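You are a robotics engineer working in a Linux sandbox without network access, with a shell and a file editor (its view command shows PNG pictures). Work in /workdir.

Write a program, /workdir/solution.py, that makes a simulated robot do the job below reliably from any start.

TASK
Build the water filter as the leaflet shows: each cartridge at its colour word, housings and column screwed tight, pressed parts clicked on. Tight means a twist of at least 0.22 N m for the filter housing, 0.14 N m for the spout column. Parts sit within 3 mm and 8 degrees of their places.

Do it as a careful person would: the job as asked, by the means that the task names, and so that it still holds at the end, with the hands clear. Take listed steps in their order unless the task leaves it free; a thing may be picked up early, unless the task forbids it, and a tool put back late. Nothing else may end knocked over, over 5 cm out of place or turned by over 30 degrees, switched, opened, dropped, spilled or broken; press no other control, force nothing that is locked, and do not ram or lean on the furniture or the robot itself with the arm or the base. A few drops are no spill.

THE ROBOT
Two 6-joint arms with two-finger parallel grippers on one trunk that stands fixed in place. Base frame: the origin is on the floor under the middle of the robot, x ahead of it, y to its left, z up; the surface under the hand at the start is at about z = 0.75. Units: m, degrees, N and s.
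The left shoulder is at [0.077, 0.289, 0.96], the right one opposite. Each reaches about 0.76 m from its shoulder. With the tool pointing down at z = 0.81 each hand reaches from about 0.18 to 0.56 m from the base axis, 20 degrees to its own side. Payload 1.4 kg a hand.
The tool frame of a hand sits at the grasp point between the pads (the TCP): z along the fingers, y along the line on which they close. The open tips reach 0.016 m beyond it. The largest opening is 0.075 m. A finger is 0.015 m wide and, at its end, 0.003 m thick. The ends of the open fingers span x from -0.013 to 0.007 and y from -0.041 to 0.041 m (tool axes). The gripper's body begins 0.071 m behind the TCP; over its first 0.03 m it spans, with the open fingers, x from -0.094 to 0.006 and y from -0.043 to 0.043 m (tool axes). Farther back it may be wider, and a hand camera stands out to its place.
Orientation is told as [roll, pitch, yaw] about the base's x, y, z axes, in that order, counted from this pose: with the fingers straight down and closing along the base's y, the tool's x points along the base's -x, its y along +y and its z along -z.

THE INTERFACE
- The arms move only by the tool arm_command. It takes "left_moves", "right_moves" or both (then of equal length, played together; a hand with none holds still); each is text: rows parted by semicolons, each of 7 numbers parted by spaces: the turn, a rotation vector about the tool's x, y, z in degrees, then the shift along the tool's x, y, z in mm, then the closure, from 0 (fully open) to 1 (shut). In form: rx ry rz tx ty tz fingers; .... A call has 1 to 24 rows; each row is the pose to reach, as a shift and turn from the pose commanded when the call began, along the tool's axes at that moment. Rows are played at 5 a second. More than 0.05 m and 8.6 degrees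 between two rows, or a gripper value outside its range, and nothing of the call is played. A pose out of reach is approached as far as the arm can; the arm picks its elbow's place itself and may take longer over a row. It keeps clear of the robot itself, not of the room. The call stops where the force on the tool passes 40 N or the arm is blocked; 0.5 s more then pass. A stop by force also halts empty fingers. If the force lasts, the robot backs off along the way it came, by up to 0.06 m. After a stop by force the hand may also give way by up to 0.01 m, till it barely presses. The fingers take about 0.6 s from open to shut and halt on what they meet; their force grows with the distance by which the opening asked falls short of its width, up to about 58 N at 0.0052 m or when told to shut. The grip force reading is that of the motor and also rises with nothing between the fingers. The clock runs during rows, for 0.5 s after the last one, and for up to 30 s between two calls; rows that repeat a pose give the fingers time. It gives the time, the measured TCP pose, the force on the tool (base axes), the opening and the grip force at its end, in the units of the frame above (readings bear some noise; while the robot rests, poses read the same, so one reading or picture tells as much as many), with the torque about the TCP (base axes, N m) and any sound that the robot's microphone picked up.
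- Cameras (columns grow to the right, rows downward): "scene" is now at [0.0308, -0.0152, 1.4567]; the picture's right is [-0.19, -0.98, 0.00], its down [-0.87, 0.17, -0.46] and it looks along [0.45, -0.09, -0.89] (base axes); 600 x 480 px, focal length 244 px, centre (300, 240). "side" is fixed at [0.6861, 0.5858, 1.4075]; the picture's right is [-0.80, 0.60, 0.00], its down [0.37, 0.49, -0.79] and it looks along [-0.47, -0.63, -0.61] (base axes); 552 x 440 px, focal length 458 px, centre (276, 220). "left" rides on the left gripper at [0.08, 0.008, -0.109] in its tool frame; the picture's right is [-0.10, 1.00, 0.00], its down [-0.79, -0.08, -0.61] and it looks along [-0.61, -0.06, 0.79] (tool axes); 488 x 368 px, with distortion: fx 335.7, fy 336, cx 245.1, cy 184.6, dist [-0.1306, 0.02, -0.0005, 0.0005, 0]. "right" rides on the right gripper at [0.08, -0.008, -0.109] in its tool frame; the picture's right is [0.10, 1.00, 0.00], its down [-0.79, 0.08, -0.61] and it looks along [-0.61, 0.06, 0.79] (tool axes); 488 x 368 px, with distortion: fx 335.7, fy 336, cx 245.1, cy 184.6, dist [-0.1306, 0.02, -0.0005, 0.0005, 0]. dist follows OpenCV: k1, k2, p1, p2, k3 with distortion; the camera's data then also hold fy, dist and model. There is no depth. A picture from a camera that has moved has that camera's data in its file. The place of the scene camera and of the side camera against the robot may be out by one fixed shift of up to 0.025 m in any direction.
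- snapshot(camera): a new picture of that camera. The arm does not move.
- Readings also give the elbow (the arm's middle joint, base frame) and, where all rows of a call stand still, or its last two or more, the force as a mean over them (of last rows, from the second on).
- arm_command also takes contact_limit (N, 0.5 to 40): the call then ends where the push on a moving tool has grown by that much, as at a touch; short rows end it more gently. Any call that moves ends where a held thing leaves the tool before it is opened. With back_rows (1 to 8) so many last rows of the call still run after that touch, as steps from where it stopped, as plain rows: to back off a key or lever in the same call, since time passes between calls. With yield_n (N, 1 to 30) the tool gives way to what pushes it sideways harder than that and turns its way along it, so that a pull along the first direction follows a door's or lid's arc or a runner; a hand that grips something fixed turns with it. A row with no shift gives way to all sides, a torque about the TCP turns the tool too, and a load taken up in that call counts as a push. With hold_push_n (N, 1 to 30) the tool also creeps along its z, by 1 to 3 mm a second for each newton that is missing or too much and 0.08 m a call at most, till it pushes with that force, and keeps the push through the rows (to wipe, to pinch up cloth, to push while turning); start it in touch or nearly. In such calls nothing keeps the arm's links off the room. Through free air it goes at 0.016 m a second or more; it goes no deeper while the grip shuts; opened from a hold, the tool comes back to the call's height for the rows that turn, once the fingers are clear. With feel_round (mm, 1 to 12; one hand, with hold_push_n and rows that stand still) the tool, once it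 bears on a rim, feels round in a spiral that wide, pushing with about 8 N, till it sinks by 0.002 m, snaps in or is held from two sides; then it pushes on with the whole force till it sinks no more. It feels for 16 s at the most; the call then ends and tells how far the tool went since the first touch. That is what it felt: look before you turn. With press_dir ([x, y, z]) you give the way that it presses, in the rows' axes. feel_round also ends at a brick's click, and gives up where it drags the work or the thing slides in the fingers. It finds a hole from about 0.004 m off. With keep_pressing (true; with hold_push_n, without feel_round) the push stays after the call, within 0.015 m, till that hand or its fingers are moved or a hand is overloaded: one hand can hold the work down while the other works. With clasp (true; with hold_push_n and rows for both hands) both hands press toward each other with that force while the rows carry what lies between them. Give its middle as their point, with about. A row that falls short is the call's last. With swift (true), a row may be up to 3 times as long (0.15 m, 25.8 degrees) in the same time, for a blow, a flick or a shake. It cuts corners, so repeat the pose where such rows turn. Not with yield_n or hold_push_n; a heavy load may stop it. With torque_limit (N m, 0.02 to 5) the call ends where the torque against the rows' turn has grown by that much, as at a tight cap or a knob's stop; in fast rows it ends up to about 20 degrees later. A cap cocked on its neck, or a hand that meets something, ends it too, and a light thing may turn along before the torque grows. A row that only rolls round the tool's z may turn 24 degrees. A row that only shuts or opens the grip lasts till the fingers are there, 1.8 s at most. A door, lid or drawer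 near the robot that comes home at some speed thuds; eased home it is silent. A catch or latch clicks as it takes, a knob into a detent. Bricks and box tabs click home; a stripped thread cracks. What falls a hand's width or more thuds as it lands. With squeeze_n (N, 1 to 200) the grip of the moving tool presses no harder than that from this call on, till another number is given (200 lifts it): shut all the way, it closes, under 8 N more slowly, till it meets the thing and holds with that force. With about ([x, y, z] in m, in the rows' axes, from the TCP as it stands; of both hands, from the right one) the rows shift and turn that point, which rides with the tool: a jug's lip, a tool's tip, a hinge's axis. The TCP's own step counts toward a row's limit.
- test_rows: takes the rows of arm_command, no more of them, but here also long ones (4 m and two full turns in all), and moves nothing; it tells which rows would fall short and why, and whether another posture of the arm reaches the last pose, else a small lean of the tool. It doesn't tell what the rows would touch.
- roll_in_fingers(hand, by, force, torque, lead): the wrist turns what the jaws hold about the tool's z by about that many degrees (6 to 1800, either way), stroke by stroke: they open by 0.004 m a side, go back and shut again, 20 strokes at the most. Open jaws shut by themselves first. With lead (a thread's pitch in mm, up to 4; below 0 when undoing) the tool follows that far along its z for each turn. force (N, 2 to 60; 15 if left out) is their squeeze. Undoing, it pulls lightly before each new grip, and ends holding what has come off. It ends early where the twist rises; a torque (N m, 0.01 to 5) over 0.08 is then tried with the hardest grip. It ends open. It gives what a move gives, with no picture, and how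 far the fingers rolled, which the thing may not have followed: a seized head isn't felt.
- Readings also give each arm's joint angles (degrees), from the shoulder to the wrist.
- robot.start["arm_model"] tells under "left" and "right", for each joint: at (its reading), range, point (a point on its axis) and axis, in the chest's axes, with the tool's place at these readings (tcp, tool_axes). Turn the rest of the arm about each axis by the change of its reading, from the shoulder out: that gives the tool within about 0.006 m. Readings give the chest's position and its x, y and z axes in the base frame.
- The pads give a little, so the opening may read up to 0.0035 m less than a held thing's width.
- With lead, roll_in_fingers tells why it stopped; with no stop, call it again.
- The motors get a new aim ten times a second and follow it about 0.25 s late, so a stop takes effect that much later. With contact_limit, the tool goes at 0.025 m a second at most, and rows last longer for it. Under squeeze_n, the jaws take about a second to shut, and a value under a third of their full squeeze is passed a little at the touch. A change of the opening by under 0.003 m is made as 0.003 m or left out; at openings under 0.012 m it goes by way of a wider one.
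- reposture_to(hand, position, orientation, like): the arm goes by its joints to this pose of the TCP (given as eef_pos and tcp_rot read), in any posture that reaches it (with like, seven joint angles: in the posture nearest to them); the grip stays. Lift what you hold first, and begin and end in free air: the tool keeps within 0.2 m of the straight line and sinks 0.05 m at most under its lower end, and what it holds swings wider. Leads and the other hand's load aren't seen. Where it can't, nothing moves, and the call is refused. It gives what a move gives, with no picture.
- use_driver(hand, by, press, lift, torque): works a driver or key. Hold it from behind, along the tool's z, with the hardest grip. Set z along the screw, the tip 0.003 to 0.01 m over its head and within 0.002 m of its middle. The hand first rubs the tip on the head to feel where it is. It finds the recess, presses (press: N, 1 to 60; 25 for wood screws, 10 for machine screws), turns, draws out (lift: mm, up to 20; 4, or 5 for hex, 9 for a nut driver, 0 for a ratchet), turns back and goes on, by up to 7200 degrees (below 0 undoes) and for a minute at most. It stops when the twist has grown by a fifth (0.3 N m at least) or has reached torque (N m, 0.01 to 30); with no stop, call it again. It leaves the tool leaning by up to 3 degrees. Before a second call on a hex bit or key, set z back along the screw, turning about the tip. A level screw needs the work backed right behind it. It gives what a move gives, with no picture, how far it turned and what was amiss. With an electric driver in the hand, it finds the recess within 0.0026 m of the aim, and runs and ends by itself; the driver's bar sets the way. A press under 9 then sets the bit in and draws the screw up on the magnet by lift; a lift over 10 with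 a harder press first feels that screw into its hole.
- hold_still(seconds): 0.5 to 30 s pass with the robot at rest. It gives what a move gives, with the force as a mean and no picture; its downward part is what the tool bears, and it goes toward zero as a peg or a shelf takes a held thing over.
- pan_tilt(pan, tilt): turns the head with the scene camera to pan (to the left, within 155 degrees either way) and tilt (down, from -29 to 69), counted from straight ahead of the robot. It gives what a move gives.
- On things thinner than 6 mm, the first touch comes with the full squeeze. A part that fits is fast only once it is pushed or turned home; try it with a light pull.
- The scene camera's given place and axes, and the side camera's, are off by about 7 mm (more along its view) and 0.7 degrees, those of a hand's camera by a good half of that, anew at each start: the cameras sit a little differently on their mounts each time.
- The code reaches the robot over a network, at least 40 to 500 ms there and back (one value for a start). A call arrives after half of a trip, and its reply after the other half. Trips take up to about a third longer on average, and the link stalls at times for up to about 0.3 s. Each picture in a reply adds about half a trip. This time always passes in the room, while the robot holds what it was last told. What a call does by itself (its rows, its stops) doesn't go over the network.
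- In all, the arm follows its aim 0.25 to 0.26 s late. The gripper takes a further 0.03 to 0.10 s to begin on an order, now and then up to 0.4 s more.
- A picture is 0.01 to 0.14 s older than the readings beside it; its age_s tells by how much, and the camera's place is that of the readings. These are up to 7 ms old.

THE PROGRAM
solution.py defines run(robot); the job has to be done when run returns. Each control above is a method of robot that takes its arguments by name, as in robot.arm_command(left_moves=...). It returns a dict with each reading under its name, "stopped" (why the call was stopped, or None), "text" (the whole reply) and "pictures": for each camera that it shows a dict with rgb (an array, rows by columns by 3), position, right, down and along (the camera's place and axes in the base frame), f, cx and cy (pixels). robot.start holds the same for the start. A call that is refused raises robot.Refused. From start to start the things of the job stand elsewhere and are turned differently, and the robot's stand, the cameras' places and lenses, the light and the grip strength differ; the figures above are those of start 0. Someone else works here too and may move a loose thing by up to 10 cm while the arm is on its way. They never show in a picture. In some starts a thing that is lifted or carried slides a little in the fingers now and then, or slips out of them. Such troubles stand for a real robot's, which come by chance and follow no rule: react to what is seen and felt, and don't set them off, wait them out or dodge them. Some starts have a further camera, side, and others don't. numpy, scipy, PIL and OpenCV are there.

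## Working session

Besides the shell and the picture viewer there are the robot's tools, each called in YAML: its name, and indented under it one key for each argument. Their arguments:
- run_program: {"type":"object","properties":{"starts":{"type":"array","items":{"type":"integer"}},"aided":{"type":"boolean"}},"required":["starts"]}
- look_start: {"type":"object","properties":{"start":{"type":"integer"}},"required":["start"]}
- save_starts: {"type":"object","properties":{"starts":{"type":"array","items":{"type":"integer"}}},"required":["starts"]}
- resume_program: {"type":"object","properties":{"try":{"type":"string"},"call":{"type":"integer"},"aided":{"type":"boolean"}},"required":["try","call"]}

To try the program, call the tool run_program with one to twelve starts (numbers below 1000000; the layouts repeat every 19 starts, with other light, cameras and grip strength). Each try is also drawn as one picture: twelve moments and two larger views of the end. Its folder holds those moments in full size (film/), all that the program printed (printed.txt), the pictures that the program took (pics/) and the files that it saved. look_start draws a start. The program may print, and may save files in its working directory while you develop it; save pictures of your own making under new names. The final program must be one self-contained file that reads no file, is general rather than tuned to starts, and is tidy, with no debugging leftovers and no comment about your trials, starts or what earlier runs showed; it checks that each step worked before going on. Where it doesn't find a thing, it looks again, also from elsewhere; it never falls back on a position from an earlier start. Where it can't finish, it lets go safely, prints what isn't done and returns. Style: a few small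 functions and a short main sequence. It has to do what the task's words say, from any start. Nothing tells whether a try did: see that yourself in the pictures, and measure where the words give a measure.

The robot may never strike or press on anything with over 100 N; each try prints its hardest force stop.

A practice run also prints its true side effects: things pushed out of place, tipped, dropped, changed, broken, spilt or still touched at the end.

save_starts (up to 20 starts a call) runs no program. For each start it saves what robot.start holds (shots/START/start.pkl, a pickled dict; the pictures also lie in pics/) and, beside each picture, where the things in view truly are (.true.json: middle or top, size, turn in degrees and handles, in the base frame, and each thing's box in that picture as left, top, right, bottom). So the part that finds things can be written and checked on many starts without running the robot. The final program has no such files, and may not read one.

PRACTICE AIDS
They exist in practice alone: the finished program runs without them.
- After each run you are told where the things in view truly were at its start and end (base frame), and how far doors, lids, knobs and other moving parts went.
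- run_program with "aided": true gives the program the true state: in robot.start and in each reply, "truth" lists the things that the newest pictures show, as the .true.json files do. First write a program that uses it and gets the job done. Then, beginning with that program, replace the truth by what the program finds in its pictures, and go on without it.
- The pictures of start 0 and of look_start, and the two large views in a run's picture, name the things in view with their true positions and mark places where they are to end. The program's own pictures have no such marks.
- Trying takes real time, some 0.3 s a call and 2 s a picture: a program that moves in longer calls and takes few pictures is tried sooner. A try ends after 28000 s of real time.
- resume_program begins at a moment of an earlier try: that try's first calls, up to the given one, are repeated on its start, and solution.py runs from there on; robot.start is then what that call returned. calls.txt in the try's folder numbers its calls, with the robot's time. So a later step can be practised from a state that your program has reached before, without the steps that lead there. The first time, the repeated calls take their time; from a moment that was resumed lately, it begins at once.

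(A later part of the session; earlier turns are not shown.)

```bash
cd /workdir && ls && wc -l src/* && cmp solution.py final_v3.py && echo same
```

```text
__pycache__
b.sh
ba.pkl
ba.py
ba2.pkl
ba2.py
blob.py
calls.py
cm.pkl
core0.py
cov.py
cov2.py
cov3.py
dev.py
e1.py
e2.py
e3.py
e4.py
e5.py
ed.py
em.py
em2.py
em3.py
ends.py
exp.py
fi.py
final.py
final_v1.py
final_v2.py
final_v3.py
fr.py
fs.py
held.pkl
k2.py
kfit.py
kin.py
lay.py
mkwords.py
mos.py
off.py
old
p2.py
p3.py
pics
pm.py
pm2.py
prof.py
reach.py
runs
sealcases.pkl
sf.py
sf2.py
shots
sm.sh
solution.py
sp.pkl
spouts.pkl
src
src_v1
src_v10
src_v11
src_v2
src_v3
src_v4
src_v5
src_v6
src_v7
src_v8
src_v9
st.py
st.sh
start0
sv.pkl
t1.py
t10.py
t11.py
t12.py
t13.py
t14.py
t15.py
t16.py
t17.py
t18.py
t19.py
t2.py
t20.py
t21.py
t22.py
t23.py
t24.py
t25.py
t26.py
t27.py
t28.py
t29.py
t3.py
t30.py
t31.py
t32.py
t33.py
t34.py
t35.py
t36.py
t37.py
t38.py
t39.py
t4.py
t40.py
t41.py
t42.py
t43.py
t44.py
t45.py
t46.py
t47.py
t48.py
t49.py
t5.py
t50.py
t51.py
t52.py
t53.py
t54.py
t55.py
t56.py
t57.py
t58.py
t59.py
t6.py
t60.py
t61.py
t62.py
t63.py
t64.py
t65.py
t66.py
t67.py
t68.py
t7.py
t70.py
t71.py
t72.py
t73.py
t74.py
t75.py
t76.py
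t77.py
t78.py
t79.py
t8.py
t80.py
t81.py
t82.py
t83.py
t84.py
t85.py
t9.py
tri.py
trunkB.pkl
trunkC.pkl
trunkD.pkl
v
vis.py
x1.py
x2.py
x3.py
x4.py
      0 src/__pycache__
    169 src/a_geometry.py
     26 src/b_words.py
      1 src/blob.py
    169 src/c_view.py
    144 src/d_rig.py
     69 src/dev.py
    231 src/e_hand.py
    173 src/f_shapes.py
    132 src/g_find.py
    310 src/h_bench.py
    174 src/i_plan.py
    476 src/j_skills.py
     43 src/k_job.py
      0 src/words.txt
   2117 totalwc: src/__pycache__: Is a directory
```

```bash
cd /workdir && cat src/j_*.py
```

```text
# ---------------------------------------------------------------- picking and putting

def sightings(bench, hand, thing):
    """Views of a thing: from where the hand is, and then from other sides."""
    middle = thing.middle()
    for T in itertools.chain([None], itertools.islice(bench.vantages(hand, middle), 3)):
        if T is not None:
            bench.move(hand, T)
        view = hand.look()
        if bench.on_base(middle):
            bench.see_base(view)
        yield view


def locate(bench, view, thing, shifts=()):
    """Notes where the view shows a loose thing. True if it does. In a search, a poor fit is tried in other postures too."""
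    def settled(T, z):
        return T if ring or T[2, 2] < .5 else flat(*T[:2, 3], z, heading(T)) @ frame(turn(1, rad(thing.part.lean)))

    def measured(T):
        thing.put(T)
        doubt = (spread((7, 7, 1), (5, 5, 2.5)) if ring else spread((6, 3, .1), (2.5, 5, 5), shape.height / 2) if thing.lies()
                 else spread((.3, .3, 1), (5, 5, 1.8)))
        return bench.measure(view, thing, doubt, shifts)

    old, shape, ring = thing.pose(), thing.shape, thing.kind == 'seal'
    floor = np.r_[thing.middle()[:2], TABLE + DECK if bench.on_base(thing.middle()) else TRAY]
    others = [T for T in shape.postures(floor) if not shape.tall or thing.lies() and not differ(old, T, 25, 10)]
    T, quality = measured(settled(old, floor[2]))
    if shape.slender and len(shifts) and quality < .5:
        T, quality = max([(T, quality), *map(measured, others)], key=lambda found: found[1] + .12 * (found[0] is T))
    seen = quality >= (.33 if thing.kind in ('column', 'strainer', 'elbow', 'seal') else SEEN)
    thing.put(settled(T, T[2, 3]) if seen else old)
    return seen


def holds(hand, grip):
    return -3 * MM < hand.width - grip.width < 2.2 * MM


def pick_up(bench, hand, thing, grip):
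    """Grips a thing from above, and lifts it."""
    if apart(hand.pose(), thing.pose() @ grip.frame) > 12 * MM or differ(hand.pose(), thing.pose() @ grip.frame, 200, 15):
        bench.move(hand, above(thing.pose() @ grip.frame, clear_of(thing, grip)))
    hand.go(above(thing.pose() @ grip.frame, 10 * MM), step=15 * MM)
    hand.go(thing.pose() @ grip.frame, step=5 * MM, free=False)
    if thing.kind != 'seal' and locate(bench, hand.look(), thing) and differ(hand.pose(), thing.pose() @ grip.frame, 3.5, 5):
        hand.go(thing.pose() @ grip.frame, step=5 * MM, free=False)
    say('   at grasp', deg(inv(thing.pose() @ grip.frame) @ hand.pose()))
    if not differ(hand.pose(), thing.pose() @ grip.frame, 9, 8):
        hand.jaws(0, 6 if thing.kind == 'seal' else 2, squeeze_n=thing.part.squeeze)
    say('   width %.1f of %.1f' % (hand.width*1000, grip.width*1000))
    if not holds(hand, grip):
        if hand.width < grip.width / 2:
            bench.lose(thing)
        withdraw(hand, thing, grip)
        raise Mishap(f'the fingers missed the {thing.kind}')
    if thing.kind not in ('seal', 'spout') and not thing.lies() and not bench.on_base(thing.middle()):
        bench.vacant.append(thing.pose()[:3, 3])
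    hand.load, hand.grip, thing.home = thing, grip, thing.pose()
    thing.put(thing.pose(), hand.pose)
    thing.local[1, 3] -= carry(thing.local, (0, WALL * MM * (thing.kind == 'seal'), grip.level))[1]
    gripped = hand.pose()
    lifted = above(gripped, min(clear_of(thing, grip), 35 * MM))
    hand.go(lifted, step=10 * MM)
    say('   lag %.1f' % ((lifted[2,3]-hand.pose()[2,3])*1000))
    if thing.kind == 'seal' and lifted[2, 3] - hand.pose()[2, 3] > 7.5 * MM:
        hand.go(gripped, step=3 * MM, free=False)
        let_go(hand, thing.pose(), world)
        raise Mishap('the tray came up with the seal')
    if thing.shape.tall:
        glance(bench, hand)
    if hand.grip.level > grip.level + 8 * MM:
        say('   SLID %.1f' % ((hand.grip.level-grip.level)*1000))
        hand.go(hand.nearest(raised(hand.pose(), hand.grip.level - grip.level)), step=10 * MM)


def withdraw(hand, thing, grip):
    """Eases off, opens and rises clear of the thing."""
    hand.play(hand.q)
    hand.jaws(grip.width + ROOM)
    hand.go(hand.nearest(above(hand.pose(), clear_of(thing, grip))), step=12 * MM)


def let_go(hand, T, carrier):
    thing, hand.load = hand.load, None
    thing.put(T, carrier)
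    withdraw(hand, thing, hand.grip)


def in_fingers(bench, view, thing, grip):
    """The pose of a held thing that has either kept its place in the fingers or slid, and how well that suits the view."""
    def shifts(depth):
        ahead = unit(np.cross(view.tool[:3, 1], UP))
        return np.array([ahead * x + UP * z for x in np.arange(-7.5, 8, 1.5) for z in np.arange(1.5, -depth, -1.5)]) * MM

    if thing.kind == 'seal':
        kept, slid = bench.measure(view, thing, spread(4, 3)), bench.measure(view, thing, spread(12, 7), grid(15, 2 * MM))
        return slid if slid[1] > 1.35 * kept[1] or kept[1] < SEEN else kept
    lean, depth = (2.5, min((thing.shape.height - grip.level) / MM, 54)) if thing.shape.tall else (1, 5)
    kept = bench.measure(view, thing, spread((.7, 1 if thing.shape.keyed else lean, 1), (2.5, 1.5, 2), grip.level), shifts(2))
    slid = bench.measure(view, thing, spread((1, 7, 1), (3, 1.5, depth / 2), grip.level), shifts(depth))
    if thing.kind == 'spout':
        return slid if slid[1] > kept[1] + .02 else kept
    gain = np.subtract(*(agreement(view, thing.shape, T, level=True)[0] for T, _ in (slid, kept)))
    lower = slid[0][2, 3] < kept[0][2, 3] + 2 * MM
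    return slid if lower and gain > .15 and slid[1] > kept[1] or kept[1] < SEEN and gain > 0 else kept


def inspect(bench, hand):
    """Looks how the held thing lies in the fingers. Gives the view."""
    thing, view = hand.load, hand.look()
    T, quality = in_fingers(bench, view, thing, hand.grip)
    if quality < SEEN or not holds(hand, hand.grip):
        raise Mishap(f'the {thing.kind} does not lie well in the fingers')
    level = hand.grip.level + thing.pose()[2, 3] - T[2, 3]
    thing.put(T)
    hand.grip = hand.grip._replace(frame=inv(thing.local), level=level)
    return view


def glance(bench, hand):
    """Notes how the held thing lies in the fingers, if that can be seen."""
    if not hand.load.lies():
        with contextlib.suppress(Mishap):
            inspect(bench, hand)


def put_down(bench, hand, T):
    """Puts the held thing down at the pose T."""
    bench.move(hand, hand.holding(raised(T, 20 * MM)))
    glance(bench, hand)
    hand.go(hand.holding(raised(T, 10 * MM)), hand.holding(raised(T, -5 * MM)), step=4 * MM, free=False)
    say('   put down', deg(inv(T) @ hand.load.pose()))
    let_go(hand, frame(T[:3, :3] if hand.load.lies() else turn(2, heading(T)), (*hand.load.pose()[:2, 3], T[2, 3])), world)


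def still_there(bench, hand, thing, grip):
    """Takes the hand over a thing, and looks whether that is where it was last seen."""
    T, hand.opening = thing.pose(), min(grip.width + ROOM, OPEN)
    bench.move(hand, above(T @ grip.frame, clear_of(thing, grip)))
    with bench.wary_of(thing):
        seen = any(locate(bench, view, thing, grid(15, 2 * MM)) for view in sightings(bench, hand, thing))
    if not seen:
        say('  NOT THERE')
        bench.lose(thing)
    return seen and not differ(T, thing.pose(), 9, 12)


def fetch(bench, kind, seat):
    """Gets a part of this kind into a hand that can take it to the seat, if need be by way of a spot between."""
    for _ in range(10):
        things = bench.loose(kind)
        target = seat_site(bench, things[0], seat)
        thing = min(things, key=lambda thing: min(plan(bench, grips(kind), Site(bench, thing, thing.pose()), target).cost, 20)
                    + 30 * apart(thing.pose(), target.T) + 40 * thing.lies())
        total, (_, hand, grip, poses), direct = plan_transfer(bench, thing, target)
        if total == np.inf:
            bench.lose(thing)
            raise Mishap(f'no hand can get at the {kind}')
        say('  plan', kind, (thing.pose()[:3,3]*1000).round(), '%.1f'%total, hand.side, 'direct' if direct else 'RELAY', about(poses[0] @ grip.frame), about(poses[1] @ grip.frame), 'level %d'%round(grip.level*1000))
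        thing.put(poses[0])
        try:
            if still_there(bench, hand, thing, grip) and Site(bench, thing, thing.pose()).cost(hand, grip, thing.pose()) < total + 6:
                pick_up(bench, hand, thing, grip)
        except Mishap:
            thing.failed.append(poses[0] @ grip.frame)
            raise
        if hand.load and direct:
            return hand
        if hand.load:
            put_down(bench, hand, poses[1])
    raise Mishap(f'the {kind} could not be fetched')


def recover(bench, keep):
    """After a mishap: gets the hands clear, and puts down what they still hold unless it is to be kept."""
    for hand in bench.hands:
        thing = hand.load
        if thing:
            thing.failed.append(hand.pose())
        hand.play(hand.q)
        if thing and not holds(hand, hand.grip):
            bench.lose(thing)
        if not hand.load:
            hand.jaws(max(hand.width + ROOM * (hand.opening < hand.width), hand.opening))
        for _ in range(8):
            if hand.gap(hand.pose(), bench.obstacles(hand)) < 5 * MM:
                hand.go(hand.nearest(raised(hand.pose(), 25 * MM)), step=12 * MM)
        if hand.load and not keep:
            spots = [Site(bench, thing, T).best(hand, hand.grip) for T in free_spots(bench, thing)]
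            cost, T = min(spots, key=lambda spot: spot[0], default=(np.inf, None))
            if cost < np.inf:
                put_down(bench, hand, T)


# ---------------------------------------------------------------- mounting

# Where to feel for a hole, along and across the hand's heading.
SEARCH = np.array([(1.7 * (i + j % 2 / 2), 1.5 * j, 0) for i in range(-5, 6) for j in range(-3, 4)]) * MM
ROCKING = (0, 0), (0, 4), (0, -4), (4, 0), (-4, 0), (0, 0)
PRESSED = {'elbow': 21, 'knob': 26, 'spout': 18}
# The thread's lead, and the twist to tighten it to, as read with the joints' friction in it.
THREADS = {'housing': (3 * MM, .5), 'column': (2 * MM, .42)}
SLEEVES = 'cap', *PRESSED, *THREADS
TURNS, FIRST_TURN = 3 * 360, 45
COLLAR = Shape([(0, 14, 23, CLEAR)])
ASKEW = frame(turn(0, rad(-16.5)), (0, MM, 7.5 * MM)), frame(turn(0, rad(-22)), (0, 3 * MM, 8.5 * MM))
PINCHES = [wall_grip(24, .5, pitch, turn + off, (off / 15) ** 2)._replace(width=8 * MM)
           for pitch in PITCHES for turn in (0, 180) for off in (0, 15, -15, 30, -30, 45, -45)]


def seat_site(bench, thing, seat):
    T = bench.rig.base() @ seat
    tops = [other.top() - T[2, 3] for other in bench.things if other is not thing and other.under(T, thing.shape)]
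    rise = max(tops + [thing.part.entry * MM]) + 12 * MM
    return Site(bench, thing, T, rise, range(4 if thing.kind in THREADS else 1), PRESSED.get(thing.kind, 0))


def approach(bench, hand, seat):
    """Brings the held thing over its seat. Gives the pose that it is to have, as the camera sees it from there."""
    thing, sure = hand.load, False
    for _ in range(4):
        site = seat_site(bench, thing, seat)
        cost, T = site.best(hand, hand.grip)
        if cost == np.inf:
            break
        goal, local = hand.holding(raised(T, site.rise)), inv(bench.rig.base()) @ T
        bench.move(hand, goal)
        view = inspect(bench, hand)
        sure |= bench.see_base(view)
        T = bench.rig.base() @ local
        for support in bench.things:
            if support.mounted and support.shape.height > 50 * MM and apart(support.pose(), T) < 15 * MM:
                seen, quality = bench.measure(view, support, spread(.4, (1.5, 1.5, 1)), grid(7, 2 * MM))
                if quality >= SEEN:
                    T, sure = frame(p=(seen - support.pose())[:3] @ [0, 0, support.shape.height, 1]) @ T, True
        if not sure:
            bench.find_base(hand)
            sure = True
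        elif not differ(goal, hand.holding(raised(T, site.rise)), 7, 5):
            return T
    raise Mishap(f'the {thing.kind} could not be brought to its place')


def feel_in(hand, T):
    """Gives, one after the other, poses near T over which the held thing seems to go in. As the camera errs most along
    its line of sight, the height at which the rim is felt tells on which side the hole is, and how high the seat."""
    part, axes = hand.load.part, turn(2, heading(hand.pose() @ frame(DOWN)))
    depth, needed = {'housing': (4, -7), 'column': (7, 3.3)}.get(hand.load.kind, (8, 3.3))
    offsets, rims, rise = list(SEARCH), [], 0
    for _ in range(14):
        likeliest = np.clip(.85 * (np.median(rims) - .8 * MM), -4 * MM, 4 * MM) if rims and needed > 0 else 0
        offset = offsets.pop(norm(np.subtract(offsets, [likeliest, 0, 0]) * [1, 1.4, 1], axis=1).argmin())
        seat = frame(p=axes @ offset + UP * rise) @ T
        say('     offset', offset[:2]*1000)
        felt = hand.peck(raised(seat, part.entry * MM), depth * MM)
        if felt > needed * MM:
            yield seat
        rims.append(felt - rise)
        rise = np.clip(-rims[0] - MM, 0, 5 * MM) * (needed > 0)
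        hand.go(hand.holding(raised(seat, (part.entry + 7) * MM)), step=5 * MM, free=False)
    raise Mishap(f'the {hand.load.kind} did not go in')


def set_in(hand, T):
    """Lowers the held thing onto its seat near the pose T, till it rests there. Gives that seat."""
    hand.heard, entry = '', hand.load.part.entry * MM
    needed = min(entry / 2 + MM, 1 if hand.load.kind in SLEEVES else hand.grip.level - 2.5 * MM)
    for seat in feel_in(hand, T):
        hand.go(hand.holding(seat), step=4 * MM, free=False)
        height = hand.push(seat, 2.3)
        say('    pushed', deg(inv(seat) @ hand.load.pose()))
        if entry - height > needed or 'snap' in hand.heard:
            return seat


def press_on(hand, seat):
    """Pushes the held thing ever harder till it clicks. True if it does."""
    most = PRESSED[hand.load.kind]
    pushes = [(force, 0, 0) for force in np.linspace(3, most, 5)[1:]] + [(most + 4, *lean) for lean in ROCKING]
    for force, *lean in pushes:
        if 'snap' not in hand.heard:
            hand.push(seat @ twist([*rad(lean), 0, 0, 0, 0]), force)
            say('    push %.0f'%force, lean, '%.1f'%(hand.height_over(seat)*1000), hand.heard, hand.robot.last[hand.side+'_ft_force'], hand.robot.last[hand.side+'_ft_torque'])
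    hand.push(seat, 0)
    say('    eased', deg(inv(seat) @ hand.load.pose()))
    return 'snap' in hand.heard


def click_on(hand, T):
    """Sets the held thing in and clicks it on. Where it stays silent, it may have stood on a rim that is lower than it looked."""
    for _ in range(2):
        if press_on(hand, set_in(hand, T)):
            return
        T = raised(T, hand.height_over(T) - hand.load.part.entry * MM)
    raise Mishap(f'the {hand.load.kind} did not click')


def swing(hand, T, G, first, last, step=7, **options):
    """Turns the tool, whose pose in the frame T is G, clockwise round T's upright from one angle to another.
    Gives the angle reached, and whether a twist stopped it."""
    angles = np.linspace(first, last, int(abs(last - first) / step) + 2)[1:]
    poses = [T @ flat(0, 0, 0, -rad(angle)) @ G for angle in angles]
    stopped = hand.follow(poses, free=last < first, swift=step > 8, **options)
    return -np.degrees(heading(inv(T) @ hand.pose() @ inv(G))), stopped


def start_thread(hand, T):
    """Turns the held thing onto its thread till a pull shows that it has caught."""
    for seat in feel_in(hand, T):
        height = hand.push(seat, 2)
        swing(hand, raised(seat, height - 2 * MM), hand.grip.frame, 0, FIRST_TURN)
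        turned = seat @ flat(0, 0, 0, -rad(FIRST_TURN))
        lift = hand.push(turned, -3) - height
        say('    thread height %.1f lift %.1f'%(height*1000, lift*1000))
        if lift < 5 * MM:
            hand.push(turned, 0)
            hand.load.turned = FIRST_TURN
            return
        swing(hand, raised(seat, height + lift), hand.grip.frame, FIRST_TURN, 0)


def tighten(hand, T, G, first, last, torque):
    """Turns on in small steps till the twist at rest is this high. Gives the angle reached, and whether it is."""
    for aim in np.arange(first + 2, last + 1, 2):
        angle, _ = swing(hand, T, G, aim - 1, aim, rest=2)
        say('      static %.0f %.1f'%(aim-first,angle-first), hand.torque, hand.heard)
        if hand.torque >= torque:
            break
    return angle, hand.torque >= torque


def screw_home(bench, thing, seat):
    """Turns a thing down its thread stroke by stroke, and tightens it slowly."""
    (lead, torque), base = THREADS[thing.kind], bench.rig.base
    hand, grip, start, span = plan_strokes(bench, thing)
    say('  strokes', hand.side, about(start @ grip.frame), span, 'level %d'%round(grip.level*1000))
    hand.opening = min(grip.width + ROOM, OPEN)
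    ready = raised(start @ grip.frame, clear_of(thing, grip))
    bench.move(hand, ready)
    found = (bench.measure(view, thing, spread(.3, (1.5, 1.5, 3)), grid(11, 2 * MM)) for view in sightings(bench, hand, thing))
    axis = next((T for T, quality in found if quality >= SEEN), None)
    low = flat(*(thing.pose() if axis is None else axis)[:2, 3], (base() @ seat)[2, 3], heading(start))
    angle, snug = 0, False
    if differ(hand.pose(), ready, 15, 8):
        bench.move(hand, ready)
    hand.go(raised(low, lead * max(TURNS - thing.turned, 0) / 360) @ grip.frame, step=10 * MM)
    for _ in range(2 * TURNS // span):
        T = raised(low, lead * max(TURNS - thing.turned, 0) / 360)
        first = min(angle, max(span / 2 - 15, 0)) if snug else 0
        swing(hand, T, grip.frame, angle, first, 15)
        hand.jaws(0, squeeze_n=58 if snug else 20)
        if not holds(hand, grip):
            if axis is None:
                bench.lose(thing)
            raise Mishap(f'the fingers missed the {thing.kind}')
        if snug:
            angle, stopped = tighten(hand, T, grip.frame, first, min(first + 32, span), torque)
        elif thing.turned + span < TURNS - 40:
            angle, stopped = swing(hand, T, grip.frame, first, span, 13)
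        else:
            angle, stopped = swing(hand, T, grip.frame, first, span, torque_limit=.15)
        thing.turned += angle - first
        say('    stroke', snug, '%.0f..%.0f'%(first, angle), 'turned %.0f'%thing.turned, stopped, hand.robot.last[hand.side+'_ft_torque'], deg(inv(T) @ hand.pose() @ inv(grip.frame))[3:], hand.heard)
        if snug and stopped:
            withdraw(hand, thing, grip)
            return check_seated(bench, hand, thing, seat)
        snug = stopped
        hand.opening = grip.width + ROOM
    raise Mishap(f'the {thing.kind} did not come tight')


def low_side(view, seat):
    """How surely a seal is round the collar at the seat, and the heading of its low side if it hangs askew there."""
    ring, eye, found = circle(UP * 2.3 * MM, WALL * MM, 0, 48)[0], carry(inv(seat), view.pose[:3, 3]), []
    for angle, askew in (None, None), *itertools.product(rad(range(0, 360, 15)), ASKEW):
        points = ring if angle is None else carry(flat(0, 0, 0, angle) @ askew, ring)
        pixels, seen = view.sight(points, seat)
        seen &= COLLAR.visible(points, eye)
        found.append((sample(likeness(view, BLACK), pixels)[seen].sum() / 255 / (seen.sum() + 1) - .12 * (angle is None), angle))
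    say('    seal flat %.2f'%found[0][0], 'hang %.2f %.0f'%(max(found[1:])[0], np.degrees(max(found[1:])[1])))
    return max(found, key=lambda one: one[0])


def lay_seal(hand, T):
    """Lowers the held seal over its collar till the fingertips are at the rim."""
    tips = carry(hand.holding(T), np.array([(6.5, 0, 16), (-6, 0, 16)]) * MM)[:, 2].min()
    low = hand.holding(raised(T, T[2, 3] - MM - tips))
    hand.go(raised(low, 12 * MM), low, step=3 * MM, free=False)
    say('    release', deg(inv(T) @ hand.load.pose()))


def settle_seal(bench, hand, thing, seat):
    """Where a seal hangs askew on its collar, pinches its low side to the collar and lifts that till it falls."""
    thing.put(raised(bench.rig.base() @ seat, -thing.part.seat * MM), bench.rig.base)
    for _ in range(4):
        found = (low_side(view, thing.pose()) for view in sightings(bench, hand, thing))
        sure, angle = next((one for one in found if one[0] > .5), (0, None))
        if not sure:
            bench.lose(thing)
        if angle is None:
            break
        site = Site(bench, thing, thing.pose() @ flat(0, 0, 0, angle), 35 * MM, keyed=True)
        _, hand, grip, poses = plan(bench, PINCHES, site)
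        if not hand:
            raise Mishap('no hand can get at the seal that hangs askew')
        hand.opening = grip.width + ROOM
        say('    pinch', hand.side, about(poses[0] @ grip.frame))
        bench.move(hand, raised(poses[0] @ grip.frame, 35 * MM))
        hand.go(poses[0] @ grip.frame, step=4 * MM, free=False)
        hand.jaws(0, 6, squeeze_n=3)
        say('    width %.1f'%(hand.width*1000), deg(inv(poses[0] @ grip.frame) @ hand.pose()), SEALS(thing))
        hand.go(raised(hand.pose(), 26 * MM), step=3 * MM, free=False, until='left the tool')
        say('    width %.1f'%(hand.width*1000), deg(inv(poses[0] @ grip.frame) @ hand.pose()), SEALS(thing))
        hand.jaws(grip.width + ROOM)
        hand.go(raised(poses[0] @ grip.frame, 40 * MM), step=10 * MM)
    if angle is not None or not sure:
        raise Mishap('the seal did not lie down round its collar')
    thing.mounted = True


def check_seated(bench, hand, thing, seat):
    """Looks, if need be from several sides, whether a thing sits on its seat. Gives how far it is turned, in degrees."""
    thing.put(bench.rig.base() @ seat, bench.rig.base)
    hidden = -1 if thing.kind in SLEEVES else thing.part.entry * MM
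    for view in sightings(bench, hand, thing):
        T, quality = bench.measure(view, thing, spread(1, (1.5, 1.5, 2)), grid(5, 2 * MM), hidden)
        angle = heading(inv(thing.pose()) @ T)
        if quality >= SEEN and not differ(T, swivelled(thing.pose(), angle), 4.5, 7):
            thing.mounted = True
            return np.degrees(angle)
    bench.lose(thing)
    raise Mishap(f'the {thing.kind} was not seen on its seat')


def turn_back(bench, hand, thing, angle):
    """Turns a thing that the hand has just mounted clockwise by this angle."""
    T, grip = thing.pose(), hand.grip
    start = swivelled(T, rad(angle / 2)) @ grip.frame
    bench.move(hand, raised(start, clear_of(thing, grip)))
    hand.go(start, step=5 * MM, free=False)
    hand.jaws(0, squeeze_n=30)
    swing(hand, T, grip.frame, -angle / 2, angle / 2, 2, torque_limit=.3)
    say('    turn back %.1f'%angle, hand.torque, hand.width)
    withdraw(hand, thing, grip)


def mount(bench, kind, seat):
    """Puts a part of this kind on its seat, or goes on with one that is on the way there."""
    hand = next((hand for hand in bench.hands if hand.load), None)
    for thing in [] if hand else bench.loose(kind):
        if kind in THREADS and thing.carrier == bench.rig.base:
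            return screw_home(bench, thing, seat)
        if kind == 'seal' and apart(thing.pose(), bench.rig.base() @ seat) < 15 * MM:
            return settle_seal(bench, bench.nearer(thing.middle()), thing, seat)
    hand = hand or fetch(bench, kind, seat)
    thing, T = hand.load, approach(bench, hand, seat)
    if kind == 'seal':
        lay_seal(hand, T)
        let_go(hand, bench.rig.base() @ seat, bench.rig.base)
        say('    truth', SEALS(thing))
        return settle_seal(bench, hand, thing, seat)
    if kind in THREADS:
        start_thread(hand, T)
        let_go(hand, raised(bench.rig.base() @ seat, 3 * THREADS[kind][0]), bench.rig.base)
        return screw_home(bench, thing, seat)
    (click_on if kind in PRESSED else set_in)(hand, T)
    let_go(hand, bench.rig.base() @ seat, bench.rig.base)
    for _ in range(3):
        angle = check_seated(bench, hand, thing, seat)
        if not thing.shape.keyed or abs(angle) < 5:
            break
        turn_back(bench, hand, thing, angle)
```

```bash
cd /workdir && cat src/g_*.py src/h_*.py
```

```text
# ---------------------------------------------------------------- finding shapes in pictures

def likeness(view, colour):
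    """How well each pixel has this colour, from 0 to 255. The dark grey fingers give the white balance."""
    if colour not in view.maps:
        fingers = np.zeros(view.grey.shape, np.uint8)
        for piece in view.gripper[[1, 4]]:
            cv2.fillConvexPoly(fingers, cv2.convexHull(piece.round().astype(np.int32)), 1)
        grey = view.rgb[(fingers > 0) & (view.grey < np.percentile(view.grey[fingers > 0], 70))].mean(0) + 3
        r, g, b = np.moveaxis(view.rgb * grey.mean() / grey, 2, 0)
        total = r + g + b
        red, green, shade = (r - g) / (total + 12), (g - b) / (total + 12), total / np.percentile(total[::3, ::3], 90)
        like = np.exp(-((red - colour.red) ** 2 + (green - colour.green) ** 2) ** 2 / colour.tolerance ** 4)
        view.maps[colour] = np.uint8(255 * like * np.clip((shade - colour.shade[0]) / (colour.shade[1] - colour.shade[0]), 0, 1))
    return view.maps[colour]


def edge_maps(view):
    """For eight directions, one below the other: how surely an edge across that direction runs by each pixel."""
    if 'edges' not in view.maps:
        rgb = cv2.GaussianBlur(view.rgb, (0, 0), .7)
        gx, gy = (cv2.Sobel(rgb, -1, *d) / 8 / (rgb.mean(2, keepdims=True) + 15) for d in ((1, 0), (0, 1)))
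        across = [norm(gx * np.cos(a) + gy * np.sin(a), axis=2) for a in np.arange(8, dtype=np.float32) * np.pi / 8]
        maps = [np.clip((across[k] - 1.5 * across[k - 4] - .005) / .04, 0, 1) for k in range(8)]
        view.maps['edges'] = cv2.dilate(np.uint8(255 * np.vstack(maps)), np.ones((3, 3)))
    return view.maps['edges']


def colour_score(view, shape, T, shifts):
    """For each shift of the pose T, how well the worst of the shape's colours suits the picture, outside the hand's shadow."""
    scores = [np.ones(len(shifts))]
    for points, colour in shape.skin(carry(inv(T), view.pose[:3, 3])):
        pixels, seen = view.sight(points, T, shifts)
        seen &= (carry(T, points) - view.tool[:3, 3]) @ view.tool[:3, 2] + (shifts @ view.tool[:3, 2])[:, None] > -20 * MM
        scores.append(((sample(likeness(view, colour), pixels) * seen).sum(1) / 255 + .4) / (seen.sum(1) + .5))
    return np.min(scores, 0)


def edge_score(view, shape, T, shifts):
    """For each shift of the pose T, how much of the shape's outline is there and how much of it is in sight."""
    outline = shape.outline(carry(inv(T), view.pose[:3, 3]))
    way = (np.arctan2(*view.normals(outline, T).T[::-1]) * 8 / np.pi).round() % 8
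    pixels, seen = view.sight(outline[0], T, shifts)
    pixels[..., 1] += way * len(view.grey)
    return (sample(edge_maps(view), pixels) * seen).sum(1) / 255 / (seen.sum(1) + 3), seen.mean(1)


def weight(view, T):
    """How much a view tells of a thing at the pose T."""
    return min(1, (.3 / norm(view.pose[:3, 3] - T[:3, 3])) ** 2)


def grid(cells, step):
    line = (np.arange(cells) - (cells - 1) / 2) * step
    return np.array([(x, y, 0) for x in line for y in line])


def scan(views, shape, T, tiles, cells=30, step=3 * MM):
    """How well the shape suits all the views at each place of a grid of tiles round the pose T: shifts and scores."""
    shifts = grid(cells, step)
    middles = (np.moveaxis(np.indices((*tiles, 1)), 0, -1)[:, :, 0] - np.subtract((*tiles, 1), 1) / 2) * cells * step
    total, weights = np.zeros((2, tiles[0] * cells, tiles[1] * cells))
    for view in views:
        score, share = np.zeros((2, *total.shape))
        for i, j in np.ndindex(*tiles):
            at, tile = frame(p=middles[i, j]) @ T, np.s_[i * cells:(i + 1) * cells, j * cells:(j + 1) * cells]
            edge_on = not shape.drums and abs(unit(carry(inv(at), view.pose[:3, 3]))[2]) < .35
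            seen = view.sight(UP[None] * shape.height / 2, at, shifts)[1][:, 0] if weight(view, at) > .3 and not edge_on else [0]
            if np.mean(seen) > .1:
                suits = colour_score(view, shape, at, shifts)
                edges, seen = edge_score(view, shape, at, shifts) if (suits * seen).max() > .3 else (0, seen)
                score[tile], share[tile] = np.reshape([suits * edges, seen ** 2 * weight(view, at)], (2, cells, cells))
        total += cv2.dilate(score, np.ones((3, 3))) * share
        weights += share
    score = cv2.GaussianBlur(total / (weights + .5), (0, 0), .7)
    shifts = (middles[:, None, :, None] + shifts.reshape(cells, 1, cells, 3)).reshape(*total.shape, 3)
    return shifts, score - cv2.GaussianBlur(score, (0, 0), 24 * MM / step)


def best_heading(views, shape, T):
    """The pose T, turned so that the shape's nozzle or hook suits the views best."""
    def suits(T):
        found = [(edge_score(view, shape, T, grid(5, 1.5 * MM)), weight(view, T)) for view in views]
        return sum((edges * seen).max() * share for (edges, seen), share in found)

    return max((T @ flat(0, 0, 0, rad(degrees)) for degrees in range(0, 360, 6)), key=suits)


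def agreement(view, shape, T, level=False):
    """How well a shape's edges, or its level ones alone, are met in a picture, and how much of them is in sight."""
    lines = shape.outline(carry(inv(T), view.pose[:3, 3]))
    pixels, normals, contrast = view.edges(lines, T, 3)
    seen = np.isfinite(contrast)
    if level:
        seen &= abs((normals * unit(view.project(lines[0] + UP * MM, T) - view.project(lines[0], T))).sum(1)) > .6
    misses = ((view.project(lines[0], T) - pixels) * normals).sum(1)
    edges = np.minimum(contrast / .12, 1) * np.exp(-(misses / (.8 + .1 / norm(view.pose[:3, 3] - T[:3, 3]))) ** 2)
    return edges[seen].sum() / (seen.sum() + 3), seen.mean()


def fit(view, shape, T, doubt, guess):
    """Fits a shape, expected at the pose T, to a picture. Gives the pose, how well it suits and how much is in sight."""
    def match(T, reach):
        return edge_matches(view, shape.outline(carry(inv(T), view.pose[:3, 3])), T, reach)

    T = T @ twist(adjust(view, T, doubt, match, (8, 4, 2), guess)[0])
    edges, seen = agreement(view, shape, T)
    return T, edges * colour_score(view, shape, T, grid(1, 0))[0], seen


def sharpness(view, shape, T):
    """How much of a shape's outline lies on edges that stand out from what is right beside them."""
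    outline = shape.outline(carry(inv(T), view.pose[:3, 3]))
    (pixels, seen), normals = view.sight(outline[0], T), view.normals(outline, T)
    profile = sample(view.rgb, pixels[:, None] + np.arange(-4.5, 4.6, .75)[:, None] * normals[:, None])
    change = norm(profile[:, 2:] - profile[:, :-2], axis=2) / (profile.mean((1, 2))[:, None] + 15)
    return np.clip((change[:, 4:7].max(1) - change[:, [0, 1, -2, -1]].mean(1)) / .1, 0, 1)[seen].sum() / (seen.sum() + 3)


def fit_front(view, shape, T, doubt, guess):
    """Fits a shape as fit does, but tries the headings near the guess's at which its nozzle or hook seems to show."""
    def worth(found):
        return found[1] + 3 * sharpness(view, front, found[0]) - .7 * abs(heading(inv(guess) @ found[0])) ** .5

    angles, front = rad(np.arange(-24, 25)), shape.front()
    scores = [max(sharpness(view, front, swivelled(guess, angle) @ frame(p=(0, y * MM, 0))) for y in (-.5, 0, .5)) for angle in angles]
    scores, likely = np.convolve(scores, (.25, .5, .25), 'same'), [0]
    for _ in range(4):
        likely.append(angles[scores.argmax()])
        scores[abs(angles - likely[-1]) < rad(3.5)] = 0
    return max((fit(view, shape, swivelled(T, angle), doubt, swivelled(guess, angle)) for angle in likely), key=worth)


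# ---------------------------------------------------------------- what stands on the table

# The base's body in pieces, as each hides only what is beyond it.
BRICKS = np.array([list(itertools.product((x, x + 25), (y, y + 21), (0, 30)))
                   for x in range(-125, 125, 25) for y in range(-63, 63, 21)]) * MM
TRAY = TABLE + 3.7 * MM
SEEN = .2
# Places (x, y to the hand's own side), pitch and yaw from which a hand sees its half of the table.
SURVEY = ((.44, .05, 20, -90), (.34, .05, 10, -60), (.28, .15, 20, 60), (.28, .25, 20, 60), (.44, .25, 20, 90), (.52, .22, 35, 10),
          (.5, .38, 35, 0), (.34, .35, 20, 90), (.28, .35, 20, -60), (.24, .45, 10, -30), (.46, .46, 25, -45), (.24, .25, -5, 0))
# Pitches, and swings away from the arm's own heading, from which a hand looks at a point.
LOOKS = ((10, 0), (30, 0), (10, 50), (40, 30), (5, -50), (20, -35), (25, 60), (45, -25), (50, 0), (35, -50),
         (-10, 25), (0, 90), (0, -90), (-20, -30), (-25, 0))


def world():
    return np.eye(4)


def apart(A, B):
    return norm(A[:2, 3] - B[:2, 3])


def backdrop(x, y):
    """The room behind the work that the hands keep out of: for the leaflet's sloping stand and for all that is farther back."""
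    slope = [block((x + .17 + .04 * k, y - .14, TABLE), (x + .17 + .04 * k, y - .5, TABLE), .05, .022 * (k + 1)) for k in range(6)]
    return slope + [block((x + .44, -1, TABLE), (x + .44, 1, TABLE), .2, .5)]


class Thing:
    """A part, at its pose in the frame of what carries it: the table, the base or a hand."""

    def __init__(self, kind, T):
        self.kind, self.part, self.shape = kind, PARTS[kind], PARTS[kind].shape
        self.carrier, self.local, self.home, self.mounted, self.failed, self.turned = world, T, T, False, [], 0

    def put(self, T, carrier=None):
        self.carrier = carrier or self.carrier
        self.local = inv(self.carrier()) @ T

    def pose(self):
        return self.carrier() @ self.local

    def middle(self):
        return carry(self.pose(), UP * self.shape.height / 2)

    def top(self):
        return carry(self.pose(), self.shape.corners)[:, 2].max()

    def lies(self):
        return self.shape.slender and self.pose()[2, 2] < .5

    def under(self, T, shape):
        """Whether this thing stands under or inside that shape at the pose T."""
        return apart(self.pose(), T) < 15 * MM and self.top() < T[2, 3] + shape.height


class Bench:
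    """The hands, the base and the parts: where they are, and how to see them and get by them."""

    def __init__(self, robot):
        self.rig, self.things, self.vacant, self.phantoms, self.backdrop = Rig(), [], [], [], []
        self.hands = [Hand(robot, self.rig, side) for side in ('right', 'left')]

    def on_base(self, points, margin=0):
        return (abs(carry(inv(self.rig.base()), points)[..., :2]) < BRICKS[-1, -1, :2] - margin).all(-1)

    def base_blocks(self):
        base = self.rig.base()
        deck = [block(*carry(base, [(x * MM, y * MM, DECK) for x in (-108, 108)]), 21 * MM) for y in (-42, 0, 42)]
        collars = [block(*carry(base, [hole, hole + UP * collar(hole)[0]]), collar(hole)[2], 3 * MM) for hole in HOLES]
        return deck + collars + [block(*carry(base, [PIN, PIN]), 4 * MM, 10 * MM)]

    def obstacles(self, hand):
        if not self.things:
            return [block(UP * .89, UP * .89, 2)] + self.backdrop
        blocks = [one for thing in self.things if thing is not hand.load for one in thing.shape.blocks(thing.pose())]
        return blocks + self.base_blocks() + self.backdrop + [block(UP * .762, UP * .762, 2)]

    def move(self, hand, goal):
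        """Takes a hand to the goal by the lowest route that keeps clear of everything, with the other out of the way."""
        for other in self.hands:
            if other is not hand and norm(other.pose()[:3, 3] - other.parking[:3, 3]) > .05:
                other.go(*self.route(other, other.parking))
        hand.go(*self.route(hand, goal))

    def route(self, hand, goal):
        start, balls, blocks = hand.pose(), hand.balls(), self.obstacles(hand)

        def margin(goals):
            poses = [start] + hand.path(goals)
            gaps = np.array([hand.gap(T, blocks) for T in poses])
            way = np.cumsum([0, *norm(np.diff([carry(T, balls[::9, :3])[:, :2] for T in poses], axis=0), axis=2).max(1)])
            spare = [(gaps - np.minimum(np.minimum(gaps[0] + slope * way, gaps[-1] + slope * (way[-1] - way)), most)).min() + 3 * MM
                     for slope, most in ((.3, 22 * MM), (1.5, 45 * MM))]
            wide = spare[1] / 8 if hand.load and hand.load.shape.tall else 0
            return min(spare[0], wide) - sum(not hand.reaches(T) for T in poses[1:-1]) * 4 * MM

        best = margin([goal]), [goal]
        for z in np.arange(min(start[2, 3], goal[2, 3]) + .02, 1.1, .02):
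            if best[0] < 0:
                over = [hand.nearest(raised(T, z - T[2, 3])) for T in (start, goal) if z > T[2, 3] + 5 * MM]
                goals = [*filter(hand.reaches, over), goal]
                best = max(best, (margin(goals), goals), key=lambda route: route[0])
        if best[0] < -4*MM: say('   ROUTE margin %.1f'%(best[0]*1000), [T[:3,3] for T in best[1]])
        return best[1]

    def mask(self, view, T=None, shape=None):
        """Tells a view what may hide this shape at the pose T or, with none, what may hide the base."""
        others = [thing for thing in self.things if thing.kind != 'seal'
                  and (T is None or not thing.under(raised(T, 9 * MM), shape))]
        beside_base = T is not None and shape.below_deck(T)
        bodies = [carry(thing.pose(), body) for thing in others for body in thing.shape.bodies]
        view.mask(bodies + list(carry(self.rig.base(), BRICKS)) * int(beside_base))

    def measure(self, view, thing, doubt, shifts=(), hidden=-1):
        """Fits a thing to a view from where it should be, and from the likeliest of these shifts away from there.
        Gives its pose and how well that suits."""
        T, shape = thing.pose(), thing.shape
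        core = (shape if shape.tall and view.hand.load is thing else shape.core).sunk(hidden)
        self.mask(view, T, shape)
        starts = [T]
        if len(shifts):
            scores = colour_score(view, core, T, shifts) * edge_score(view, core, T, shifts)[0]
            for _ in range(3):
                starts.append(frame(p=shifts[scores.argmax()]) @ T)
                scores[norm(shifts - shifts[scores.argmax()], axis=1) < 5 * MM] = 0
        if not shape.drums:
            starts = starts[:2] + [T @ twist([np.cos(a) / 6, np.sin(a) / 6, 0, 0, 0, 0]) for T in starts[:2] for a in range(6)]
        T, quality, seen = max((fit(view, core, thing.pose(), doubt, guess) for guess in starts), key=lambda found: found[1])
        if shape.keyed:
            T, quality, seen = fit_front(view, shape, thing.pose(), doubt, T)
        fitted(view, thing, T, quality, seen)
        return T, quality * min(seen / (.25 if len(shifts) else .1), 1)

    def see_base(self, view):
        """Fits the base: freely where its print shows that it has been pushed, else close to where it was."""
        rig, base, state = self.rig, self.rig.base(), copy.deepcopy((self.rig.x, self.rig.P))
        self.mask(view)
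        rig.loosen_base(8, 4)
        seen = rig.see_base(view, (12, 5, 3, 2), base) and differ(base, rig.base(), 3, 1.2)
        if not seen:
            rig.x, rig.P = state
            view.pose = rig.camera(view.hand)
            rig.loosen_base(1, .4)
            seen = rig.see_base(view)
        say('    base',seen,deg(inv(base)@self.rig.base())[2:5])
        return seen

    def vantages(self, hand, point):
        """Poses from which the hand's camera sees this point, as low as is safe."""
        middle = point + unit((hand.root[:3, 3] - point) * [1, 1, 0]) * min(.04, max(point[0] - .25, 0))
        blocks = self.obstacles(hand)
        for pitch, swing in LOOKS:
            R = tool(middle, pitch, hand.azimuth(middle) + swing * hand.outward)[:3, :3]
            eye, ray = R @ [.08, 0, -.109], R @ [-.35, 0, .937]
            poses = (frame(R, middle - eye + ray * (height + eye[2]) / ray[2]) for height in (.12, .15, .18, .21, .24))
            poses = (T for T in poses if not behind_trunk(T[:3, 3] + eye, point - [.025, 0, .015]) and hand.reaches(T)
                     and hand.gap(T, blocks) > 15 * MM)
            yield from itertools.islice(poses, 1)

    def find_base(self, hand):
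        """Looks for the base, first where it was last seen."""
        spots = [np.array([x, y, TABLE + DECK]) for x, y in ((.47, -.09), (.36, -.05), (.55, -.1), (.45, .1), (.45, -.25))]
        spots = [self.rig.base()[:3, 3] + UP * DECK] * 3 * self.rig.found + spots * 2
        for count in range(12):
            poses = list(self.vantages(hand, spots.pop(0)))
            if not poses:
                continue
            self.move(hand, poses[count % min(len(poses), 3)])
            view = hand.look()
            if self.things and self.see_base(view):
                return
            if self.things and count == 2:
                self.rig.loosen_base(60, 15)
            if not self.things or count >= 2:
                found, likeliest = self.rig.find_base(view)
                say('  find_base', hand.side, found, likeliest[:2,3], hand.aligned)
                if found:
                    return
                spots.insert(count % 2, likeliest[:3, 3] + UP * DECK)
        raise Mishap('the base was not found')

    def calibrate(self, hand):
        """Learns the errors of an arm by looking at the base from several sides."""
        self.find_base(hand)
        good = 0
        for T in list(self.vantages(hand, self.rig.base()[:3, 3] + UP * DECK)) * 2:
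            if good < 5:
                self.move(hand, T)
                pre=inv(hand.pose())@self.rig.base()
                good += self.rig.see_base(hand.look(), (10, 4, 2))
                say('  cal',good,hand.aligned,deg(pre@inv(inv(hand.pose())@self.rig.base())))
        if good < 3:
            raise Mishap('the base was not seen well enough')

    def survey(self, hand, jitter=0):
        """Views of the hand's half of the table."""
        views, hand.opening = [], 0
        for x, y, pitch, yaw in SURVEY:
            T = tool((x, y * hand.outward, .96), pitch, yaw * hand.outward + jitter)
            if hand.reaches(T) and hand.gap(T, self.obstacles(hand)) > 15 * MM:
                self.move(hand, T)
                views.append(hand.look())
                if not self.things:
                    self.rig.see_base(views[-1])
        return views

    def take_stock(self):
        """Finds the base, calibrates both arms on it and finds the parts."""
        views = []
        self.rig.forget()
        for hand in self.hands:
            hand.aligned, hand.opening = False, OPEN
            self.calibrate(hand)
            self.backdrop = backdrop(*self.rig.base()[:2, 3])
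            views += self.survey(hand)
        self.rig.pin(lambda x: x[48:])
        for kind in PARTS:
            self.detect(views, kind)

    def candidates(self, views, shape, middle, tiles, fallen):
        """Things of this shape that the views seem to show, with their scores. One that may have fallen is also sought
        lying, and on the base's deck."""
        bodies, base = [carry(thing.pose(), thing.shape.corners) for thing in self.things], self.rig.base()
        rails = 0 if shape.drums else 2 * MM if fallen else 5 * MM
        floors = [((*middle, TRAY + rails), tiles, False), ((*base[:2, 3], TABLE + DECK), (3, 3), True)]
        for point, tiles, on_deck in floors[:1 + fallen]:
            for view in views:
                view.pose = self.rig.tool(view.hand.side, view.q) @ self.rig.mount(view.hand)
                view.mask(bodies + list(carry(base, BRICKS)) * (not on_deck))
            for k, T in enumerate(shape.postures(point)[:None if fallen else 1]):
                shifts, scores = scan(views, shape.core, T, tiles)
                there = self.on_base(point + shifts) if on_deck else ~self.on_base(point + shifts, 12 * MM)
                peaks = there & (scores == cv2.dilate(scores, np.ones((3, 3)))) & (scores > .08)
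                for shift, score in zip(shifts[peaks], scores[peaks]):
                    yield score * (.8 if k and shape.drums else .9 if k else 1) * (.8 if on_deck else 1), frame(p=shift) @ T

    def detect(self, views, kind, middle=(.47, 0), tiles=(8, 15), leniency=1):
        """Adds the things of this kind that the views show and that are missing."""
        def worth(score, thing):
            return score * .6 ** sum(norm(phantom.middle() - thing.middle()) < 15 * MM for phantom in phantoms)

        def in_the_way(other, thing):
            room = max(other.shape.radius + shape.radius - 8 * MM, 15 * MM)
            return (other.kind == kind or not other.mounted) and norm((other.middle() - thing.middle())[:2]) < room

        shape, phantoms = PARTS[kind].shape, [phantom for phantom in self.phantoms if phantom.kind == kind]
        least = .14 if kind in ('housing', 'orange cartridge', 'cap', 'knob', 'limiter') else .26
        found = [(score, Thing(kind, T)) for score, T in self.candidates(views, shape, middle, tiles, bool(phantoms))]
        for score, thing in sorted(found, key=lambda one: -worth(*one)):
            if self.missing(kind) and worth(score, thing) > least * leniency and not any(in_the_way(other, thing) for other in self.things):
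                if shape.keyed:
                    thing.put(best_heading([view for view in views if view.sight(thing.middle()[None])[1][0]], shape, thing.pose()))
                thing.failed = [pose for phantom in phantoms for pose in phantom.failed]
                self.things.append(thing)
                say('  found', kind, '%.2f'%score, (thing.middle()*1000).round(), round(np.degrees(heading(thing.pose()))), 'LYING' if thing.lies() else '')
        if self.missing(kind): say('  MISSING', kind)

    def missing(self, kind):
        return sum(thing.kind == kind for thing in self.things) < PARTS[kind].count

    @contextlib.contextmanager
    def wary_of(self, thing):
        """Meanwhile keeps the hands above wherever this thing may have got to."""
        top = [*thing.middle()[:2], TRAY + thing.shape.height]
        self.backdrop.append(block(top, top, .15))
        try:
            yield
        finally:
            self.backdrop.pop()

    def loose(self, kind):
        """The things of this kind that are yet to be mounted. With none at hand it looks for them, ever more widely."""
        def found():
            return [thing for thing in self.things if thing.kind == kind and not thing.mounted]

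        for lost in [phantom for phantom in self.phantoms if phantom.kind == kind and self.missing(kind)][-1:]:
            with self.wary_of(lost):
                self.detect(self.look_round(lost.middle()), kind, lost.middle()[:2], (4, 4))
        for jitter, leniency in (15, .9), (-15, .6):
            if not found():
                self.detect([view for hand in self.hands for view in self.survey(hand, jitter)], kind, leniency=leniency)
        if not found():
            raise Unfinished(f'no {kind} was found')
        return found()

    def nearer(self, point):
        return min(self.hands, key=lambda hand: norm(point - hand.root[:3, 3]))

    def look_round(self, point):
        """Views of the table round a point."""
        hand = self.nearer(point)
        views, hand.opening = [], 0
        for k, (x, y) in enumerate(point[:2] + [(0, 0), (.06, .06), (.06, -.06), (-.05, -.06), (-.05, .06)]):
            poses = list(self.vantages(hand, np.array([max(x, .2), y, TABLE + DECK])))
            if poses:
                self.move(hand, poses[k % len(poses)])
                views.append(hand.look())
        return views

    def lose(self, thing):
        """Forgets a thing that is not where it should be."""
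        thing.put(thing.pose(), world)
        self.things.remove(thing)
        self.phantoms.append(thing)
        for hand in self.hands:
            hand.load = None if hand.load is thing else hand.load
```

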